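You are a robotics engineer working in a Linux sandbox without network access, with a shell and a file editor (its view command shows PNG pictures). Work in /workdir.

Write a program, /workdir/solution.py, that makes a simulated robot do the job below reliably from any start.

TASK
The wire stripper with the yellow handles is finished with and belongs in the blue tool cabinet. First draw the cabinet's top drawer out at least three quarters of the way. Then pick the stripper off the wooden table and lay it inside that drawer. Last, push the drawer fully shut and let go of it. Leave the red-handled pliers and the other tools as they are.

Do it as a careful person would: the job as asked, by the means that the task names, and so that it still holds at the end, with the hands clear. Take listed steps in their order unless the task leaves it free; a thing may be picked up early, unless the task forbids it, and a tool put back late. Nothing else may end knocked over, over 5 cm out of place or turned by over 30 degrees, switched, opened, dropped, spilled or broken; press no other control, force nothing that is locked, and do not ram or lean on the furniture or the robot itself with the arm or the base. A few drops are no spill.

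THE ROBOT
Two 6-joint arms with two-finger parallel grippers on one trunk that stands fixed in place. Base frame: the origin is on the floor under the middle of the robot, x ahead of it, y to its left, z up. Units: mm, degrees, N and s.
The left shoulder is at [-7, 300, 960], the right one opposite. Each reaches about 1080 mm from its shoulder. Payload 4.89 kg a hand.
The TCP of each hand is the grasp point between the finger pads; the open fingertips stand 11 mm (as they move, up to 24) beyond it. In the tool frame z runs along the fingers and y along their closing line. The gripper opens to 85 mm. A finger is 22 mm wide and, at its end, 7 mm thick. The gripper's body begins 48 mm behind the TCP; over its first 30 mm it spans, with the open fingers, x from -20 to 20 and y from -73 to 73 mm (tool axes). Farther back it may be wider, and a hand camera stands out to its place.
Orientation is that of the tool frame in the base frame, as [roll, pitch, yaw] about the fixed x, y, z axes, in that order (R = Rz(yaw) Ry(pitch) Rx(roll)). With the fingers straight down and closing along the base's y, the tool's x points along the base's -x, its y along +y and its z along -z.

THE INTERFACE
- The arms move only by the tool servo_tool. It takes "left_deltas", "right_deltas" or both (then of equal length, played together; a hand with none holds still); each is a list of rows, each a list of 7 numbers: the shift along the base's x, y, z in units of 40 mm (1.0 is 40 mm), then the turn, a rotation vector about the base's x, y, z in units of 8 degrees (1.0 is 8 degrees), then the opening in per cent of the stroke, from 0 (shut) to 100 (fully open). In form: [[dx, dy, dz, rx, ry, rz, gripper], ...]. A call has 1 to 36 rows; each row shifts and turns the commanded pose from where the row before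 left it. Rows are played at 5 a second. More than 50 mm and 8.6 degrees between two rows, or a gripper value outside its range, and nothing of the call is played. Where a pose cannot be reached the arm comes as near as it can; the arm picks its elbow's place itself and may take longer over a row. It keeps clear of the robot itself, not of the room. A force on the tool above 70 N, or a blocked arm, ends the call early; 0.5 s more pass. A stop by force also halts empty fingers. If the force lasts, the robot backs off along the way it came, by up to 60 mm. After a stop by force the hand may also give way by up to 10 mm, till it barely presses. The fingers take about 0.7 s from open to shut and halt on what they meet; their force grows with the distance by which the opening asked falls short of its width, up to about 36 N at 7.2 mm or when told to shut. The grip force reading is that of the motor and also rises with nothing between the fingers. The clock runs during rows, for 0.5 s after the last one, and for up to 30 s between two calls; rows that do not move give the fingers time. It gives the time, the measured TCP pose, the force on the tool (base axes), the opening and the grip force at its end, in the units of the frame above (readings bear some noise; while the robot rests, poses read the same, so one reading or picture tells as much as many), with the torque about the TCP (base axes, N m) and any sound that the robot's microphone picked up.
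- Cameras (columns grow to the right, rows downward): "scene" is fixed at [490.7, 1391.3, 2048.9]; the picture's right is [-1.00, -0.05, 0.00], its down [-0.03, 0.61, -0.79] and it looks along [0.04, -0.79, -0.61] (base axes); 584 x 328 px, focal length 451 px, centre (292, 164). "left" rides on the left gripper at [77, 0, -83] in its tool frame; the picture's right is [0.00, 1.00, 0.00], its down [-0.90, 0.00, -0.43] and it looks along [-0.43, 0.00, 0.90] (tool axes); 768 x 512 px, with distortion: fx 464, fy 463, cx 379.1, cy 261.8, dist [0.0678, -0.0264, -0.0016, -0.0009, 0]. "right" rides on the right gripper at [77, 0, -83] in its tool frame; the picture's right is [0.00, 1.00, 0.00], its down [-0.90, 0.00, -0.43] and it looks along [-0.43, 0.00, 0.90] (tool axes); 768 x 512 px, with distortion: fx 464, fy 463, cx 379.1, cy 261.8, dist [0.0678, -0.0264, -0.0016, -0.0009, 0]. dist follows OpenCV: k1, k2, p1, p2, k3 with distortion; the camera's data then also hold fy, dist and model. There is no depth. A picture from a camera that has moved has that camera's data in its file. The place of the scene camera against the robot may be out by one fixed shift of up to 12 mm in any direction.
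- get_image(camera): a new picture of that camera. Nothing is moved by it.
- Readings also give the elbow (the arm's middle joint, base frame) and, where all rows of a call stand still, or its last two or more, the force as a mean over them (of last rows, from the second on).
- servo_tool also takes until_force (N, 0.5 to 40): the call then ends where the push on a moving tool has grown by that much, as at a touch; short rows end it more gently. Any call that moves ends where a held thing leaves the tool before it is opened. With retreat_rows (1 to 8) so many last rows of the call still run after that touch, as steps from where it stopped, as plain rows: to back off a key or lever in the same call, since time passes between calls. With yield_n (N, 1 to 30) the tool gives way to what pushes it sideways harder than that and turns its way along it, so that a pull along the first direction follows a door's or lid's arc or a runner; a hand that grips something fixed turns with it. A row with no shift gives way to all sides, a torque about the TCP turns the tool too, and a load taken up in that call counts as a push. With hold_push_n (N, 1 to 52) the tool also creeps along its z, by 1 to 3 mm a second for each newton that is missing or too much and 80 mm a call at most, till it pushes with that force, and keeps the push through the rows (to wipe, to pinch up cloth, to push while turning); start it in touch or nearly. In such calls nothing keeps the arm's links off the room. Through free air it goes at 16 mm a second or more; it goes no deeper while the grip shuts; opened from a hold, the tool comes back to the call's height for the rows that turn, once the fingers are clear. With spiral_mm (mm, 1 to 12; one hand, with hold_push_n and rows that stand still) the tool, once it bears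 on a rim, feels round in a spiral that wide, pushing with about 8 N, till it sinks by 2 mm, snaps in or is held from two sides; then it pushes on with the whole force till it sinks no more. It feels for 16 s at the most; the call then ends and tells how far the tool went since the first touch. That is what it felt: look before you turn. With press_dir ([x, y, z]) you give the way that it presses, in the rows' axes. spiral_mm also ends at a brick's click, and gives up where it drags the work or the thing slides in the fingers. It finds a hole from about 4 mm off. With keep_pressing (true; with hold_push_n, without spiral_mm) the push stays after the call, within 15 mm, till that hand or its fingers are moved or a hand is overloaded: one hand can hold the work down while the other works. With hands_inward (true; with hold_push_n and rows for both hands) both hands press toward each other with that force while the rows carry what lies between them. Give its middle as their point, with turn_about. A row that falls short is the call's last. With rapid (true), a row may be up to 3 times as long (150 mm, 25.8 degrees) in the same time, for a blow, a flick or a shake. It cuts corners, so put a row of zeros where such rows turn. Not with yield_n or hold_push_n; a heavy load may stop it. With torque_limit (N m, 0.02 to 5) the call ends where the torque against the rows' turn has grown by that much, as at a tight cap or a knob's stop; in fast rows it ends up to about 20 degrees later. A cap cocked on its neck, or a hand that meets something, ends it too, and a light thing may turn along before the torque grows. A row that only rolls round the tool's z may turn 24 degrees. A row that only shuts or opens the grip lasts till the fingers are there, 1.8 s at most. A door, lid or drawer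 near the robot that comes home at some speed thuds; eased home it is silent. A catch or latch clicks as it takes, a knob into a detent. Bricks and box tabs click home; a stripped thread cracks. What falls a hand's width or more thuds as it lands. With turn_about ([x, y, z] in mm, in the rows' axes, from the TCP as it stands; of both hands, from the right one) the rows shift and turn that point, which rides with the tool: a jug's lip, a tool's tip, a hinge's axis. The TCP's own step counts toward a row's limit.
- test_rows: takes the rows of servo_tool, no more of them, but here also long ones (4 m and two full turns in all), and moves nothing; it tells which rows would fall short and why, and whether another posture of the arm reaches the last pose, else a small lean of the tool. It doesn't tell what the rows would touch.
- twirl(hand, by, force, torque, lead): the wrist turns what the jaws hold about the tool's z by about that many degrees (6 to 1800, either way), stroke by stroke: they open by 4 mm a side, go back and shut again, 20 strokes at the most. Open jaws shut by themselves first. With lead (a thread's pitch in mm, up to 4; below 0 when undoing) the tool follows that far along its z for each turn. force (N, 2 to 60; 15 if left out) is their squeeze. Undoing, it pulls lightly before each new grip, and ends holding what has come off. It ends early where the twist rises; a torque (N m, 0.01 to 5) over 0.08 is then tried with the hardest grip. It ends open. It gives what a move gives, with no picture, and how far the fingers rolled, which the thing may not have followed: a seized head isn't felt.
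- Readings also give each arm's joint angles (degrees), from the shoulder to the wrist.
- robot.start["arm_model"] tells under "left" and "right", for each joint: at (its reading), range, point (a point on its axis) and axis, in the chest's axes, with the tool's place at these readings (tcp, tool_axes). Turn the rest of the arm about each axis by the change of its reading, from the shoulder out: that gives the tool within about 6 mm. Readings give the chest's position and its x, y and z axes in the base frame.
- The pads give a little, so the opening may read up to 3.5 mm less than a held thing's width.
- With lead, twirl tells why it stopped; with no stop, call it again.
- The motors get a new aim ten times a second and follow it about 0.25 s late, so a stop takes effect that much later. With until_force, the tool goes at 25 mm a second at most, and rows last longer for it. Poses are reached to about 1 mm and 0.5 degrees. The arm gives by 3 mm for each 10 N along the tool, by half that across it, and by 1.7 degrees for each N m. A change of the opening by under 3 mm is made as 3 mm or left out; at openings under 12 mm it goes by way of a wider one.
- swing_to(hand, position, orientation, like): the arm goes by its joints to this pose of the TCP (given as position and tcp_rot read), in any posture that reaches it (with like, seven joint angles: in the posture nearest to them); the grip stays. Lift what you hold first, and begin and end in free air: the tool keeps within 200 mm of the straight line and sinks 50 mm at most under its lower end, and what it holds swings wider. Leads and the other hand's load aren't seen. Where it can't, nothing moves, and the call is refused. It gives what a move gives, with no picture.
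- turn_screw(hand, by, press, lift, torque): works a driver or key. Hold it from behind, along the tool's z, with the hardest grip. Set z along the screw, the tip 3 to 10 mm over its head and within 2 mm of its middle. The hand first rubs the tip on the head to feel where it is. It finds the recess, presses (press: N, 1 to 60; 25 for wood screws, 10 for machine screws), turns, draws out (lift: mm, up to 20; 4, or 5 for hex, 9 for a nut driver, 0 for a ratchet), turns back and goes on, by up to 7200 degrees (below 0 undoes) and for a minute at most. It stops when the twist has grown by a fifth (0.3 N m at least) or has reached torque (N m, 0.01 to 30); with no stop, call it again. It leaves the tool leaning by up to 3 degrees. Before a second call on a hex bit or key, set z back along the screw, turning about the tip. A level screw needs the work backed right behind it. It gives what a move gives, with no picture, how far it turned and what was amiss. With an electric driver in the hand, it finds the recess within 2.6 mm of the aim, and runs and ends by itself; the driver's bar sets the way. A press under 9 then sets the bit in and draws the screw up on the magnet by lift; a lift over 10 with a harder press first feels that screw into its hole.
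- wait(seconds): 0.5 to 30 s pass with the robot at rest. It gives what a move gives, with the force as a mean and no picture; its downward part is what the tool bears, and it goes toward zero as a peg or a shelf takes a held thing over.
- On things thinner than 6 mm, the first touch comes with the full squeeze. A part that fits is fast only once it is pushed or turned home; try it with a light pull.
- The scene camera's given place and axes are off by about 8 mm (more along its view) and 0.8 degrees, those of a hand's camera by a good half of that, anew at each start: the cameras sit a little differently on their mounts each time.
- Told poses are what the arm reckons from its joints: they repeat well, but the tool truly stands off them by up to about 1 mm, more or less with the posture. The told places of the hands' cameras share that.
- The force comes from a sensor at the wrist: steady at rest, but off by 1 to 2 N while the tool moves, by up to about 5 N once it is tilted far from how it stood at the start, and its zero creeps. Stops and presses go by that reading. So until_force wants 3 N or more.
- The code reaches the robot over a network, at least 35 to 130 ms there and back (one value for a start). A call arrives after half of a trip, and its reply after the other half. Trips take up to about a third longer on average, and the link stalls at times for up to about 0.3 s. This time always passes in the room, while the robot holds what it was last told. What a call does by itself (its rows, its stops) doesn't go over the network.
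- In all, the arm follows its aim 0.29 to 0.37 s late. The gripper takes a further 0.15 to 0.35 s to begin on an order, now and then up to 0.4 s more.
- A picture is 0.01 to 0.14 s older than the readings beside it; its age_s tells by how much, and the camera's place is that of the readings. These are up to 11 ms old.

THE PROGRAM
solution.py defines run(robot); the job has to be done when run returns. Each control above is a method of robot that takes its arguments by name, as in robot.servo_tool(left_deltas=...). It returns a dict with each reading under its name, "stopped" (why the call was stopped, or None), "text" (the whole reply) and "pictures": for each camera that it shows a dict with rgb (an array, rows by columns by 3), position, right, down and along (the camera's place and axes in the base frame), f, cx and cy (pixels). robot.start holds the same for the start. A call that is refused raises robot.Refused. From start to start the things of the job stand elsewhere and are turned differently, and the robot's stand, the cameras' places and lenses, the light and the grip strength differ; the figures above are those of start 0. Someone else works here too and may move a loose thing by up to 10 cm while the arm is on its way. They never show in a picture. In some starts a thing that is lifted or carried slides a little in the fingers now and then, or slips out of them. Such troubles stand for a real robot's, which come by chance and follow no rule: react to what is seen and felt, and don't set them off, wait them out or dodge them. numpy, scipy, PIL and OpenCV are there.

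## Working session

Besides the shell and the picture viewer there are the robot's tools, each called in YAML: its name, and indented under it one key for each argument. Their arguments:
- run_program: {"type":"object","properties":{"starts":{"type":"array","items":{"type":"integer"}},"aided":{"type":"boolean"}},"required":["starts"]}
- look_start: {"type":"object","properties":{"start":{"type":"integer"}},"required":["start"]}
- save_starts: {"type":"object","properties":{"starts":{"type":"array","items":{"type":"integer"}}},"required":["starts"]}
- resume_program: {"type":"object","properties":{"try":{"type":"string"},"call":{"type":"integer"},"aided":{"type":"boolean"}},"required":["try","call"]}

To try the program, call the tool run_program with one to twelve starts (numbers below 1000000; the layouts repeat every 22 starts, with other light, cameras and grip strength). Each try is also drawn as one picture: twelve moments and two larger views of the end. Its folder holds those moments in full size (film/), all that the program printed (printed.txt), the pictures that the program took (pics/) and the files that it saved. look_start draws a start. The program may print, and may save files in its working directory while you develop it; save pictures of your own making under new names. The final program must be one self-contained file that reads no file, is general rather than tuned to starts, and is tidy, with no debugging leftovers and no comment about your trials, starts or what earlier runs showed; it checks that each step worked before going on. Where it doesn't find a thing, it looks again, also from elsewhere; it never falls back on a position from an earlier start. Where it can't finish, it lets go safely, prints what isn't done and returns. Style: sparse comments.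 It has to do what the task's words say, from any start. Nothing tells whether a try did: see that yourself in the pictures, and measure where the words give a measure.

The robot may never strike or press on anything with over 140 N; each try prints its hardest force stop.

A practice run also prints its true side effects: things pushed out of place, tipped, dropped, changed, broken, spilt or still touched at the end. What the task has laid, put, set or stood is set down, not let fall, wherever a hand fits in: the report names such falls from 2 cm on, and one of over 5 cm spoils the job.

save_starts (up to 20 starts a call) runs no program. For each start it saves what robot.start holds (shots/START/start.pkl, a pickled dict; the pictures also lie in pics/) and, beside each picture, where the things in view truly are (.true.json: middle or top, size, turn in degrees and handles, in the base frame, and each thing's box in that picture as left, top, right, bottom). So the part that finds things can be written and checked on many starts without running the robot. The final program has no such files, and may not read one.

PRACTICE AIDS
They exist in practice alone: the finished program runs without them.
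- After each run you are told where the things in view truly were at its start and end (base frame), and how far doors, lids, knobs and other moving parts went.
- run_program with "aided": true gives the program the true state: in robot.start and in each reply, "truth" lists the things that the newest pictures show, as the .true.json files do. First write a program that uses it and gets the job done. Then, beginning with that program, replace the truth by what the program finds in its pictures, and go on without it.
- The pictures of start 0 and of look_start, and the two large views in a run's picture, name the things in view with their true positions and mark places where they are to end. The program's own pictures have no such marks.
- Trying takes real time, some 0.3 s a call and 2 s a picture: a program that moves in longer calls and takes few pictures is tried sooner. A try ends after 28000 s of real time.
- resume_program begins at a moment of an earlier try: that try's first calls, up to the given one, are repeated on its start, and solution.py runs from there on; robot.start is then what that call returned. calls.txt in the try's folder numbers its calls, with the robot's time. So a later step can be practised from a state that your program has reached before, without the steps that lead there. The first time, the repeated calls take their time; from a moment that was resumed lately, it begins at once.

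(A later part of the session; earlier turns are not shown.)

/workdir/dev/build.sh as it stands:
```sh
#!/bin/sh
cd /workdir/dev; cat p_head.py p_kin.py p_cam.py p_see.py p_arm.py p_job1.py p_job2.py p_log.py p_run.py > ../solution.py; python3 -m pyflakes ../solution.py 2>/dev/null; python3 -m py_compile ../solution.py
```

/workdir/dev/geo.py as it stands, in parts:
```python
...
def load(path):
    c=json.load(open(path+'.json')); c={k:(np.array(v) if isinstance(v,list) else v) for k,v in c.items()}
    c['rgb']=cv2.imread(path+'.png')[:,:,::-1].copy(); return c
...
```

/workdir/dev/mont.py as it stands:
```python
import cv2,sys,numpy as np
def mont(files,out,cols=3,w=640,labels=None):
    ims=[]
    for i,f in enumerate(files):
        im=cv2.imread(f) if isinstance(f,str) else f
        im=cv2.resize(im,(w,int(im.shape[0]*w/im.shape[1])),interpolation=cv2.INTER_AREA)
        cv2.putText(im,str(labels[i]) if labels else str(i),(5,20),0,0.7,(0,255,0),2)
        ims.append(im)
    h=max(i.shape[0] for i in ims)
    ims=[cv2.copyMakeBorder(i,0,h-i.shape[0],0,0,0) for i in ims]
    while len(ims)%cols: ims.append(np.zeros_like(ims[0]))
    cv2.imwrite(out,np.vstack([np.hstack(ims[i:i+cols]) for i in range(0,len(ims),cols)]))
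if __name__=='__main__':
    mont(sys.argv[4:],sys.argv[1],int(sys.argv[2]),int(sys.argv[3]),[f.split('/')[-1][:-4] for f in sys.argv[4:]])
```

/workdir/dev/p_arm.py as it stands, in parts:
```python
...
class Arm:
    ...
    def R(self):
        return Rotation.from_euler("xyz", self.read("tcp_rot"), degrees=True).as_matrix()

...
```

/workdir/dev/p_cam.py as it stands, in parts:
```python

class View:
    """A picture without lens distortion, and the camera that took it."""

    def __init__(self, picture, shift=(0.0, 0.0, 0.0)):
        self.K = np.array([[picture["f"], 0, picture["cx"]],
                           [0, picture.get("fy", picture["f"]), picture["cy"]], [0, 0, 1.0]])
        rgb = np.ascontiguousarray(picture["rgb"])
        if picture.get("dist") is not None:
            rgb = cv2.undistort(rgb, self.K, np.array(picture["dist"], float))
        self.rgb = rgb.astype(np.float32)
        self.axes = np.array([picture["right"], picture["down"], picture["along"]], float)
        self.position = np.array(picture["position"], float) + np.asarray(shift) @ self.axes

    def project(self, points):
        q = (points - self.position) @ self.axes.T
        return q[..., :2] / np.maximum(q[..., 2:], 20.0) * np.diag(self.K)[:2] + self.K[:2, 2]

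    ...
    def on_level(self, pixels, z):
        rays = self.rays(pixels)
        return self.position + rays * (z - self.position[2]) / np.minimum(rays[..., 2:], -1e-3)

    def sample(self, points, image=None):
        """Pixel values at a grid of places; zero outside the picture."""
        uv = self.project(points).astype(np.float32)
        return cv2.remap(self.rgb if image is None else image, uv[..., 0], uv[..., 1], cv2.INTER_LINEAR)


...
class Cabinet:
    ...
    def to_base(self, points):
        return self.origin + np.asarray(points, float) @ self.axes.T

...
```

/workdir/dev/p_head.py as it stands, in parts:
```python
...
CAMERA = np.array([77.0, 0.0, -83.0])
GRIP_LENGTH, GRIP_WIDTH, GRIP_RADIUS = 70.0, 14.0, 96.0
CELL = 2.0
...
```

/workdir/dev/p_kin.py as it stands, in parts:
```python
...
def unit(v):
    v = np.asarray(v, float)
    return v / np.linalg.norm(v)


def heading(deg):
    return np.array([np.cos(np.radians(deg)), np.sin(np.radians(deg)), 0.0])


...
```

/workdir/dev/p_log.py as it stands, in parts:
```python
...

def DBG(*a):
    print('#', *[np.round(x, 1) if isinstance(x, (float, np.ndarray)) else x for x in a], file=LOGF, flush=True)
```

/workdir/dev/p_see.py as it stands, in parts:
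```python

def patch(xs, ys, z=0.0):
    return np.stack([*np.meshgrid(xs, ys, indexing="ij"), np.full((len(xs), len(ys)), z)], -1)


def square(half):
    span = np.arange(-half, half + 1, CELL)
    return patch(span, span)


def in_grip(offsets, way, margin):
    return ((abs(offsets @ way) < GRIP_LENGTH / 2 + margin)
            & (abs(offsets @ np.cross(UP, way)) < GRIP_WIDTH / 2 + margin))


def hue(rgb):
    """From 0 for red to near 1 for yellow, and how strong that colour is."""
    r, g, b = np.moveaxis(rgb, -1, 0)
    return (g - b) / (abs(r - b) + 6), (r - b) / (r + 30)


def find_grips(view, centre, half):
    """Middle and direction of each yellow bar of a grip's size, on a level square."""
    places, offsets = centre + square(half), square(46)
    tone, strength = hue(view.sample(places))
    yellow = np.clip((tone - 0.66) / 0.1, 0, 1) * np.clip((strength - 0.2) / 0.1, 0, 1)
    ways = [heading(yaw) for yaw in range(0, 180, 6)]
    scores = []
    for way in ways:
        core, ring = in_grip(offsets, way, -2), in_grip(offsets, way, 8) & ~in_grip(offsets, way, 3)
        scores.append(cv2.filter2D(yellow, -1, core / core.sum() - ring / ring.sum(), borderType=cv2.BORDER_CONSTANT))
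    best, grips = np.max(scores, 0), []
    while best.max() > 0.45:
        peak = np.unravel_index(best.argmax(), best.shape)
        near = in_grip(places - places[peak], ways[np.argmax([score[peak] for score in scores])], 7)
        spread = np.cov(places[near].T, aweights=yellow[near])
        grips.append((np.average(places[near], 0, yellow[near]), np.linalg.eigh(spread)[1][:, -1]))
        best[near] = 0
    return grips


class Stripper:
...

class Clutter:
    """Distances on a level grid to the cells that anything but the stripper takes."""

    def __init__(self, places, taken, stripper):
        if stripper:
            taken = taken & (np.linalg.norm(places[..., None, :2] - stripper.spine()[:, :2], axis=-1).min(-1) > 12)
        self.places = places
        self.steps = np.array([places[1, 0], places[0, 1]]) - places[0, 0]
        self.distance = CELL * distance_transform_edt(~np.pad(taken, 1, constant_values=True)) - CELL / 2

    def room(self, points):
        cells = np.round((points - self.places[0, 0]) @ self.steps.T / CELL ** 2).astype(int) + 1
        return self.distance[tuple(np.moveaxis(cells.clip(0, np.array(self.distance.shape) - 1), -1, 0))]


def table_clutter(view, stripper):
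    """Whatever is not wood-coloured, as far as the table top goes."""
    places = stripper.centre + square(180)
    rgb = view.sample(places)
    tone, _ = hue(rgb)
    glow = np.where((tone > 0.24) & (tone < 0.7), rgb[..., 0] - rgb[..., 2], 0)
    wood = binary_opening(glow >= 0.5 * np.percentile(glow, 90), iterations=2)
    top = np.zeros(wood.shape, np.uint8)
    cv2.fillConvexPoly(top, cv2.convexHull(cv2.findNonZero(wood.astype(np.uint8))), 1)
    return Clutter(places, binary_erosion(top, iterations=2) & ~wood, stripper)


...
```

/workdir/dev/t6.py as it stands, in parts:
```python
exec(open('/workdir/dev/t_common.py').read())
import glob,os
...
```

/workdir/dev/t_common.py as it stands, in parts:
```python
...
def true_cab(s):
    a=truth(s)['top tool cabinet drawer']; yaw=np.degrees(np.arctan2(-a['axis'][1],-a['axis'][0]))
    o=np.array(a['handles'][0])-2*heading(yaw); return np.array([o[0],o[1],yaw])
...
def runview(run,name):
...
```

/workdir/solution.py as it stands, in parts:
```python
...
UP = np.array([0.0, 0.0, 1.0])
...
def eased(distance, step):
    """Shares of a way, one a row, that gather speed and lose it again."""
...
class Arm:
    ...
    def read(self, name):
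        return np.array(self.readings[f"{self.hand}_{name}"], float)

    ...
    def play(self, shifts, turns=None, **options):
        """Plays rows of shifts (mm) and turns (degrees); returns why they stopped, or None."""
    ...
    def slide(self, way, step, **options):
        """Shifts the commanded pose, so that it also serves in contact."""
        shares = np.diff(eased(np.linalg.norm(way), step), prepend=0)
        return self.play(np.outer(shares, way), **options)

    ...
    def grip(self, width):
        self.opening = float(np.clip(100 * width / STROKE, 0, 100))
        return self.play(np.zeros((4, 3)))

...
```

View /workdir/dev/m.png

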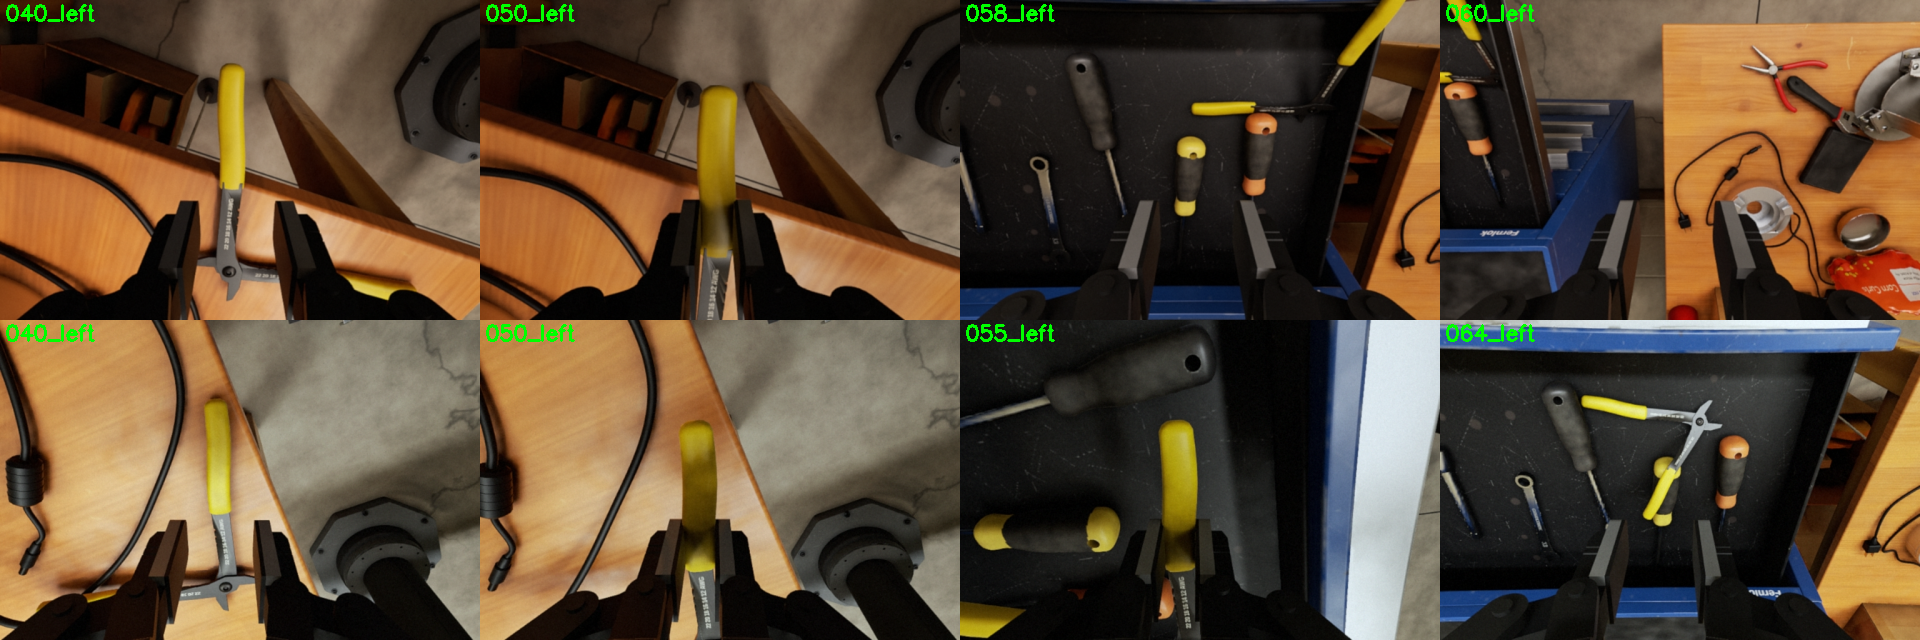

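```bash
cd /workdir; grep -e ' 8[3-9]\.. s' -e ' 9[0-9]\.. s' runs/012_start23/calls.txt | tr '\n' ';'; echo; grep -e ' 8[3-9]\.. s' -e ' 9[0-9]\.. s' runs/012_start32/calls.txt | tr '\n' ';'; cp solution.py dev/sol_v2.py; cat >> solution.py <<'E'

def run(robot):
    start = dict(robot.start)
    class A(Arm):
        def __init__(s):
            s.robot, s.hand, s.readings, s.opening = robot, 'left', start, 0.0
    a = A()
    def hinge(tag):
        r = robot.get_image(camera='left')
        t = {o['name']: o for o in r['truth']}
        h, w = t.get('stripper handle', {}), t.get('wire stripper', {})
        print(tag, np.round(a.p), a.gap, h.get('now'), h.get('axis'), w.get('tilt'), np.round((np.array(h.get('pivot', [0,0,0]))-a.p)@a.R))
    hinge('start')
    d = np.array([651.1, -165.9, 1025.6]) - a.p
    sh = np.diff(eased(76, 2.5), prepend=0)
    for part in np.array_split(sh, 5):
        a.play(np.outer(part, d), np.outer(part, [0,0,-76])); hinge('part')
E
```

```text
35 84.3 s servo_tool;36 86.8 s servo_tool;37 86.8 s get_image;38 89.6 s servo_tool;39 92.9 s servo_tool;40 95.0 s servo_tool;41 97.1 s servo_tool;
33 83.2 s servo_tool;34 84.5 s servo_tool;35 86.4 s servo_tool;36 88.9 s servo_tool;37 89.1 s get_image;38 91.9 s servo_tool;39 99.4 s servo_tool;
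```

resume_program:
  try: "012_start32"
  call: 38
  aided: true

```text
start 32: the program ran to its end; ended at 103 s after 11 calls; force stops 0; side effects: stripper is still touched; picture: runs/013_start32/film.png
truly, at the start (base frame, mm): top tool cabinet drawer middle [1001.0, -270.0, 872.0], slid to 0.0 (shut 0.0, open 375.0); wire stripper middle [792.0, 253.0, 766.0], turned -17.0 degrees
truly, at the end (base frame, mm): top tool cabinet drawer middle [694.0, -270.0, 872.0], slid to 307.3 (shut 0.0, open 375.0); wire stripper middle [654.0, -141.0, 1004.0], turned -94.0 degrees; top tool cabinet drawer inside top [784.0, -270.0, 852.0], turned -90.0 degrees; stripper handle middle [729.0, -128.0, 1008.0], turned to 60.7 degrees (shut 7.0, open 105.0); nut driver middle [734.0, -226.0, 867.0], turned 7.0 degrees; flat screwdriver middle [817.0, -138.0, 867.0], turned -6.0 degrees; cross screwdriver middle [784.0, -50.0, 867.0], turned 0.0 degrees; spanner middle [823.0, -314.0, 856.0], turned -2.0 degrees; extension bar middle [775.0, -402.0, 861.0], turned -5.0 degrees; socket middle [757.0, -490.0, 866.0], turned 7.0 degrees; second tool cabinet drawer middle [1001.0, -270.0, 779.0], slid to 0.0 (shut 0.0, open 375.0)
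truly, parts that move: top tool cabinet drawer slides from 0 (shut) to 375 (open) mm: 0 at the start, 0 to 307.3 on the way, 307.3 at the end; second tool cabinet drawer slides from 0 (shut) to 375 (open) mm: 0 at the start, 0 to 0 on the way, 0 at the end; third tool cabinet drawer slides from 0 (shut) to 375 (open) mm: 0 at the start, 0 to 0 on the way, 0 at the end; fourth tool cabinet drawer slides from 0 (shut) to 375 (open) mm: 0 at the start, 0 to 0 on the way, 0 at the end; short claw finger turns from 26 (shut) to -9 (open) degrees: 0 at the start, 0 to 0 on the way, 0 at the end; stripper handle turns from 7 (shut) to 105 (open) degrees: 85.9 at the start, 60.7 to 86.4 on the way, 60.7 at the end; pliers handle turns from 0 (shut) to 48 (open) degrees: 34 at the start, 34 to 34 on the way, 34 at the end; thumb screw turns from -900 (shut) to 540 (open) degrees: 0 at the start, 0 to 0 on the way, 0 at the end
start [ 814.  246. 1026.] 14.1 60.7 [-0.07, -0.04, 1.0] 5 [-76.   2.  22.]
part [ 783.  168. 1026.] 14.1 60.7 [-0.08, -0.02, 1.0] 5 [-76.   3.  23.]
part [ 746.   74. 1025.] 14.1 60.7 [-0.08, 0.01, 1.0] 5 [-75.   3.  23.]
part [ 708.  -21. 1025.] 14.1 60.7 [-0.08, 0.03, 1.0] 5 [-75.   2.  23.]
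part [ 675. -101. 1026.] 14.1 60.7 [-0.06, 0.05, 1.0] 5 [-75.   2.  23.]
part [ 650. -165. 1025.] 14.1 60.7 [-0.06, 0.06, 1.0] 5 [-75.   2.  23.]
```

```bash
cd /workdir; python3 dev/mont.py dev/m.png 2 768 $(ls runs/012_start32/pics/*left.png | sed -n '5p;7p'); grep -e option runs/012_start32/log.txt; python3 - <<'E'
s=open('/workdir/solution.py').read()
s=s[:s.rindex("    d = np.array([651.1")]
s+='''    a.grip(0); hinge('shut')
    for i in range(5):
        a.slide(8*UP, 8); hinge('up')
    for i in range(2):
        a.slide(100*UP, 30); hinge('up')
'''
open('/workdir/solution.py','w').write(s)
E
```

```text
# option 0 1 29.7 10.0 [-22.4 517.6 785. ]
# option 0 -1 29.7 10.0 [-22.4 517.6 785. ]
# option 1 1 26.1 12.0 [-61.6 642.2 785. ]
# option 1 -1 26.1 12.0 [-61.6 642.2 785. ]
```

View /workdir/dev/m.png

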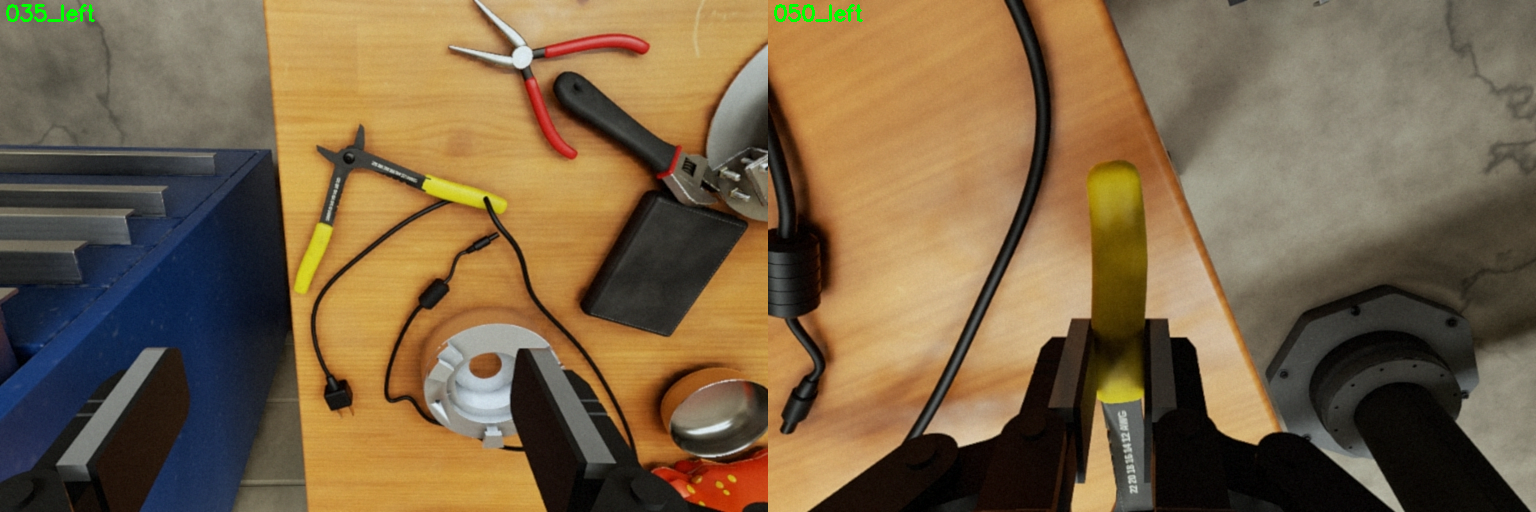

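resume_program:
  try: "012_start32"
  call: 34
  aided: true

```text
start 32: the program ran to its end; ended at 98 s after 17 calls; force stops 0; side effects: stripper is still touched; picture: runs/014_start32/film.png
truly, at the start (base frame, mm): top tool cabinet drawer middle [1001.0, -270.0, 872.0], slid to 0.0 (shut 0.0, open 375.0); wire stripper middle [792.0, 253.0, 766.0], turned -17.0 degrees
truly, at the end (base frame, mm): top tool cabinet drawer middle [694.0, -270.0, 872.0], slid to 307.3 (shut 0.0, open 375.0); wire stripper middle [792.0, 254.0, 1005.0], turned -18.0 degrees; stripper handle middle [797.0, 331.0, 1009.0], turned to 61.0 degrees (shut 7.0, open 105.0); ferrite bead middle [865.0, 345.0, 768.0], turned -38.0 degrees; plug tail middle [839.0, 362.0, 766.0]; barrel plug middle [817.0, 384.0, 764.0], turned -57.0 degrees; adapter plug middle [966.0, 268.0, 769.0], turned -90.0 degrees; machined hub middle [945.0, 400.0, 784.0], turned -74.0 degrees; short claw finger middle [776.0, 570.0, 1074.0], turned to 0.0 degrees (shut 26.0, open -9.0); pliers handle middle [699.0, 412.0, 764.0], turned to 34.0 degrees (shut 0.0, open 48.0); cross screwdriver middle [784.0, -50.0, 867.0], turned 0.0 degrees; long-nose pliers middle [667.0, 414.0, 765.0], turned 81.0 degrees; adjustable wrench middle [730.0, 490.0, 773.0], turned -122.0 degrees; adapter cord middle [936.0, 495.0, 769.0]; adapter lead middle [1020.0, 443.0, 772.0]; leather wallet middle [837.0, 533.0, 770.0], turned -107.0 degrees
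truly, parts that move: top tool cabinet drawer slides from 0 (shut) to 375 (open) mm: 0 at the start, 0 to 307.3 on the way, 307.3 at the end; second tool cabinet drawer slides from 0 (shut) to 375 (open) mm: 0 at the start, 0 to 0 on the way, 0 at the end; third tool cabinet drawer slides from 0 (shut) to 375 (open) mm: 0 at the start, 0 to 0 on the way, 0 at the end; fourth tool cabinet drawer slides from 0 (shut) to 375 (open) mm: 0 at the start, 0 to 0 on the way, 0 at the end; short claw finger turns from 26 (shut) to -9 (open) degrees: 0 at the start, 0 to 0 on the way, 0 at the end; stripper handle turns from 7 (shut) to 105 (open) degrees: 85.9 at the start, 61 to 86.5 on the way, 61 at the end; pliers handle turns from 0 (shut) to 48 (open) degrees: 34 at the start, 34 to 34 on the way, 34 at the end; thumb screw turns from -900 (shut) to 540 (open) degrees: 0 at the start, 0 to 0 on the way, 0 at the end
start [814. 246. 786.] 30.1 85.9 [-0.03, -0.08, 1.0] 5 [-76.   5.  19.]
shut [814. 246. 786.] 14.1 86.5 [-0.03, -0.07, 1.0] 5 [-76.   2.  19.]
up [814. 245. 795.] 14.1 86.5 [-0.03, -0.07, 1.0] 5 [-76.   2.  18.]
up [814. 245. 803.] 14.1 86.5 [-0.03, -0.07, 1.0] 5 [-76.   2.  18.]
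up [815. 246. 811.] 14.1 86.4 [-0.03, -0.07, 1.0] 5 [-76.   2.  19.]
up [815. 245. 819.] 14.1 86.4 [-0.08, -0.04, 1.0] 5 [-76.   2.  23.]
up [814. 245. 827.] 14.1 86.4 [-0.08, -0.04, 1.0] 5 [-76.   2.  23.]
up [815. 245. 927.] 14.1 73.0 [-0.08, -0.04, 1.0] 5 [-76.   2.  23.]
up [ 814.  245. 1026.] 14.1 61.0 [-0.08, -0.04, 1.0] 5 [-76.   2.  23.]
```

```bash
cd /workdir/dev; python3 - <<'E'
s=open('p_see.py').read()
rest=s[s.index("class Clutter:"):]
head='''

def patch(xs, ys, z=0.0):
    return np.stack([*np.meshgrid(xs, ys, indexing="ij"), np.full((len(xs), len(ys)), z)], -1)


def square(half):
    span = np.arange(-half, half + 1, CELL)
    return patch(span, span)


def grip_kernel(yaw):
    """Weights on a small square that answer with 1 to a yellow grip and with 0 to an even ground."""
    along, across = (abs(square(48) @ heading(yaw + angle)) for angle in (0, 90))
    outside = np.maximum(along - GRIP_LENGTH / 2, across - GRIP_WIDTH / 2)
    core, ring = outside < 0, (outside >= 0) & (outside < 8)
    kernel = cv2.GaussianBlur(core / core.sum() - ring / ring.sum(), (0, 0), 1.0)
    return kernel / kernel[core].sum()


def fit_grip(views, middle, way):
    """Score, middle and direction of the nearest yellow grip. One view leaves its height and slope as given."""
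    kernel = grip_kernel(0)[:, 14:-14]
    offsets = square(48)[:, 14:-14, :2]
    side = unit(np.cross(UP, way))

    def pose(change):
        x, y, yaw, z, slope = np.pad(change, (0, 5 - len(change)))
        return middle + [x, y, z], unit(way + (yaw * side + slope * np.cross(way, side)) / 35)

    def cost(change):
        at, along = pose(change)
        return -np.mean([(view.sample(at + offsets @ [along, unit(np.cross(along, at - view.position))], view.yellow)
                          * kernel).sum() for view in views])

    change = np.zeros(3 if len(views) == 1 else 5)
    for step in (7, 3):
        simplex = np.vstack([change, change + step * np.eye(len(change))])
        change = minimize(cost, change, method="Nelder-Mead", options=dict(initial_simplex=simplex, xatol=0.1)).x
    return (-cost(change), *pose(change))


def find_grips(views, centre, half):
    """Middle and direction of each yellow grip over a level square, best first."""
    places, yaws = centre + square(half), range(0, 180, 10)
    heights = [0] if len(views) == 1 else range(0, 110, 15)
    yellows = [np.min([view.sample(places + z * UP, view.yellow) for view in views], 0) for z in heights]
    poses = list(product(heights, yaws))
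    scores = np.array([cv2.filter2D(yellow, -1, grip_kernel(yaw), borderType=cv2.BORDER_CONSTANT)
                       for yellow in yellows for yaw in yaws])
    best, fits = scores.max(0), []
    while best.max() > 0.2 and len(fits) < 10:
        row, column = np.unravel_index(best.argmax(), best.shape)
        z, yaw = poses[scores[:, row, column].argmax()]
        fits.append(fit_grip(views, places[row, column] + z * UP, heading(yaw)))
        offsets = places - places[row, column]
        best[(abs(offsets @ heading(yaw)) < 50) & (abs(offsets @ heading(yaw + 90)) < 14)] = 0
    grips = []
    for score, middle, way in sorted(fits, key=lambda fit: -fit[0]):
        DBG('fit', score * 100, middle, way * 100)
        if score > 0.5 and all(np.linalg.norm(middle - other) > 15 for other, _ in grips):
            grips.append((middle, way))
    return grips


class Stripper:
    """Two grips that point away from one pivot."""

    def __init__(self, grips):
        self.middles, self.ways = (np.array(part) for part in zip(*grips))
        pivots = self.middles - GRIP_RADIUS * self.ways
        self.pivot, self.misfit = pivots.mean(0), np.linalg.norm(pivots[0] - pivots[1])
        self.centre = (self.pivot + self.middles.sum(0)) / 3
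        ends = self.middles + (GRIP_LENGTH - GRIP_WIDTH) / 2 * self.ways
        self.arms = np.array([np.linspace(self.pivot - 22 * way, end, 14) for way, end in zip(self.ways, ends)])
        self.spine = self.arms.reshape(-1, 3)


def find_stripper(views, centre, half):
    pairs = [Stripper([(a, s * u), (b, t * v)])
             for (a, u), (b, v) in combinations(find_grips(views, centre, half), 2)
             for s, t in product((1, -1), repeat=2)]
    return min((s for s in pairs if s.misfit < 30 and -0.55 < s.ways[0] @ s.ways[1] < 0.99),
               key=lambda s: s.misfit, default=None)


'''
rest=rest.replace('''    def __init__(self, places, taken, stripper):
        if stripper:
            taken = taken & (np.linalg.norm(places[..., None, :2] - stripper.spine()[:, :2], axis=-1).min(-1) > 12)
''','''    def __init__(self, view, places, taken, stripper):
        if stripper:
            spine = view.on_level(view.project(stripper.spine), places[0, 0, 2])
            taken = taken & (np.linalg.norm(places[..., None, :] - spine, axis=-1).min(-1) > 13)
''').replace("return Clutter(places","return Clutter(view, places")
rest=rest.replace('''    tone, _ = hue(rgb)
    glow = np.where((tone > 0.24) & (tone < 0.7), rgb[..., 0] - rgb[..., 2], 0)
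''','''    glow = np.where(abs(tone(rgb) - 0.47) < 0.23, rgb[..., 0] - rgb[..., 2], 0)
''')
open('p_see.py','w').write(head+rest)
s=open('p_cam.py').read()
s=s.replace('''class View:''','''
def tone(rgb):
    """From 0 for red to nearly 1 for yellow."""
    return (rgb[..., 1] - rgb[..., 2]) / (abs(rgb[..., 0] - rgb[..., 2]) + 6)


class View:''')
s=s.replace('''        self.axes = np.array([picture["right"]''','''        strength = (self.rgb[..., 0] - self.rgb[..., 2]) / (self.rgb[..., 0] + 30)
        self.yellow = np.clip((tone(self.rgb) - 0.66) / 0.1, 0, 1) * np.clip((strength - 0.2) / 0.1, 0, 1)
        self.axes = np.array([picture["right"]''')
open('p_cam.py','w').write(s)
open('t_common.py','a').write('''
def DBG(*a):
    if VERB: print('#', *[np.round(x, 1) if isinstance(x, (float, np.ndarray)) else x for x in a])
VERB=True
''')
E
cat > t7.py <<'E'
exec(open('/workdir/dev/t_common.py').read())
import glob,os
def names(run): return sorted(os.path.basename(f)[:-4] for f in glob.glob(f'/workdir/runs/{run}/pics/*left.png'))
for s in (23,32,31):
    run=f'012_start{s}'; fs=names(run); cab=Cabinet(*true_cab(s)); t=time.time()
    vs=[runview(run,f) for f in fs[3:5]]
    st=find_stripper(vs,cab.to_base([-80,550,768]),260); print(s,'table',time.time()-t,st and (st.pivot,st.misfit))
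for s,f in ((23,'058_left'),(32,'064_left')):
    cab=Cabinet(*true_cab(s)); st=find_stripper([runview(f'012_start{s}',f)],cab.to_base([-150,150,860]),260); print(s,'drawer',st and (st.pivot,st.misfit))
A=np.array([[0,1,0],[-.9026,0,-.4305],[-.4305,0,.9026]])
for s in (22,25,26,28,29,31,32,34,35,36,37):
    run=f'012_start{s}'; out=[]
    for f in names(run)[6:8]:
        v=runview(run,f); c=json.load(open(f'/workdir/runs/{run}/pics/{f}.json')); R=v.axes.T@A; p=np.array(c['position'])-R@CAMERA
        sc,m,w=max((fit_grip([v],p+R@[x,0,17],R[:,0]) for x in (-18,18)),key=lambda f:f[0]); out.append((round(sc,2),(m-p)@R))
    print(s,out)
E
python3 t7.py
```

```text
# fit 97.6 [720.9 131.5 764.6] [-36.2  93.    6.9]
# fit 97.6 [721.  131.5 764.4] [-36.2  93.    6.8]
# fit 97.6 [721.1 131.5 764.3] [-36.3  93.    6.5]
# fit 97.6 [719.5 132.  767.5] [-36.8  92.6   7.9]
# fit 97.6 [723.  131.  760.3] [-35.1  93.6   3.1]
# fit 97.5 [723.8 130.6 758.7] [-35.1  93.6   2.6]
# fit 95.0 [597.4 206.8 768.2] [98.9 13.7 -4.9]
# fit 95.0 [597.8 206.9 767.4] [99.  13.6 -4.1]
23 table 1.3954222202301025 (array([689.3, 220.4, 767.4]), np.float64(9.893391053504))
# fit 97.8 [834.4 232.1 760.2] [-90.9  40.6  -9. ]
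# fit 97.8 [834.2 232.1 760.9] [-90.9  40.5  -9.6]
# fit 97.8 [834.2 232.1 760.9] [-90.9  40.5  -9.8]
# fit 94.4 [773.1 359.8 771.2] [27.9 95.9  4.1]
# fit 94.4 [773.4 360.  770.1] [27.6 95.9  5.7]
# fit 94.2 [773.5 359.7 768.6] [20.3 91.5 34.8]
32 table 1.2437958717346191 (array([746.7, 269.4, 759.4]), np.float64(16.070453600348976))
# fit 96.5 [803.1 218.3 761.1] [99.1 10.4  8.8]
# fit 95.8 [800.3 218.4 766.9] [99.2 10.5  6.4]
# fit 95.8 [681.9 297.8 760.3] [-34.   87.9  33.5]
# fit 95.8 [681.8 297.7 760.6] [-33.9  87.9  33.4]
31 table 1.053001880645752 (array([711.2, 210.8, 740.4]), np.float64(25.88186362190675))
# fit 95.8 [502.4   0.3 860. ] [-84.   54.2   0. ]
# fit 95.0 [ 576.  -143.1  860. ] [ -2.7 100.    0. ]
# fit 37.6 [ 627.3 -166.5  860. ] [18.4 98.3  0. ]
# fit 37.6 [ 623.5 -186.1  860. ] [18.9 98.2  0. ]
# fit 37.5 [ 625.2 -186.9  860. ] [-5.5 99.8  0. ]
# fit 35.1 [ 602.5 -178.3  860. ] [-95.3  30.4   0. ]
# fit 34.9 [ 709.7 -182.7  860. ] [-32.2  94.7   0. ]
# fit 34.9 [ 705.8 -172.1  860. ] [-36.9  92.9   0. ]
# fit 34.7 [ 703.4 -172.5  860. ] [-50.2  86.5   0. ]
# fit 34.0 [ 712.2 -207.   860. ] [-6.3 99.8  0. ]
23 drawer None
# fit 97.4 [ 647.  -187.1  860. ] [20.1 98.   0. ]
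# fit 97.4 [ 647.  -187.1  860. ] [19.9 98.   0. ]
# fit 97.4 [ 647.2 -187.4  860. ] [19.3 98.1  0. ]
# fit 74.2 [ 783.2 -149.8  860. ] [-90.1  43.4   0. ]
# fit 65.5 [ 758.7 -137.4  860. ] [-86.8  49.6   0. ]
# fit 65.4 [ 745.5 -139.4  860. ] [ 99.2 -12.4   0. ]
# fit 50.1 [ 811.8 -148.4  860. ] [47.2 88.2  0. ]
# fit 41.6 [ 801.4 -149.5  860. ] [93.4 35.6  0. ]
# fit 33.9 [ 825.5 -145.7  860. ] [-74.7  66.5   0. ]
# fit 27.6 [ 722.  -138.6  860. ] [-71.3  70.1   0. ]
32 drawer (array([670.9, -91.4, 860. ]), np.float64(9.616375667258323))
22 [(np.float64(0.61), array([-19.4,  -0.5,  17. ])), (np.float64(0.24), array([-17.3,   1.1,  17. ]))]
25 [(np.float64(0.73), array([19.5,  0.5, 17. ])), (np.float64(0.69), array([19.6,  0.6, 17. ]))]
26 [(np.float64(0.33), array([20.4, -0. , 17. ])), (np.float64(0.73), array([20.7,  0.8, 17. ]))]
28 [(np.float64(0.25), array([-17.4,  -4.8,  17. ])), (np.float64(0.32), array([-14.9,  -4.7,  17. ]))]
29 [(np.float64(0.82), array([-17.4,  -0. ,  17. ])), (np.float64(0.44), array([-14.3,   0.3,  17.1]))]
31 [(np.float64(0.61), array([19.8, -0.7, 17. ])), (np.float64(0.62), array([33.9, -0.9, 17.2]))]
32 [(np.float64(0.45), array([18.6,  0.1, 17. ])), (np.float64(0.74), array([19.5,  0.5, 17. ]))]
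34 [(np.float64(0.72), array([18.9, -0.4, 17.1])), (np.float64(0.75), array([18., -1., 17.]))]
35 [(np.float64(0.68), array([-17.8,  -0.9,  17. ])), (np.float64(0.31), array([-6. ,  0.4, 17. ]))]
36 [(np.float64(0.47), array([-19.2,   1.7,  17. ])), (np.float64(0.66), array([-35.2,   0.2,  16.9]))]
37 [(np.float64(0.61), array([-19. ,   0.6,  17.1])), (np.float64(0.42), array([-16.4,   0.4,  17. ]))]
```

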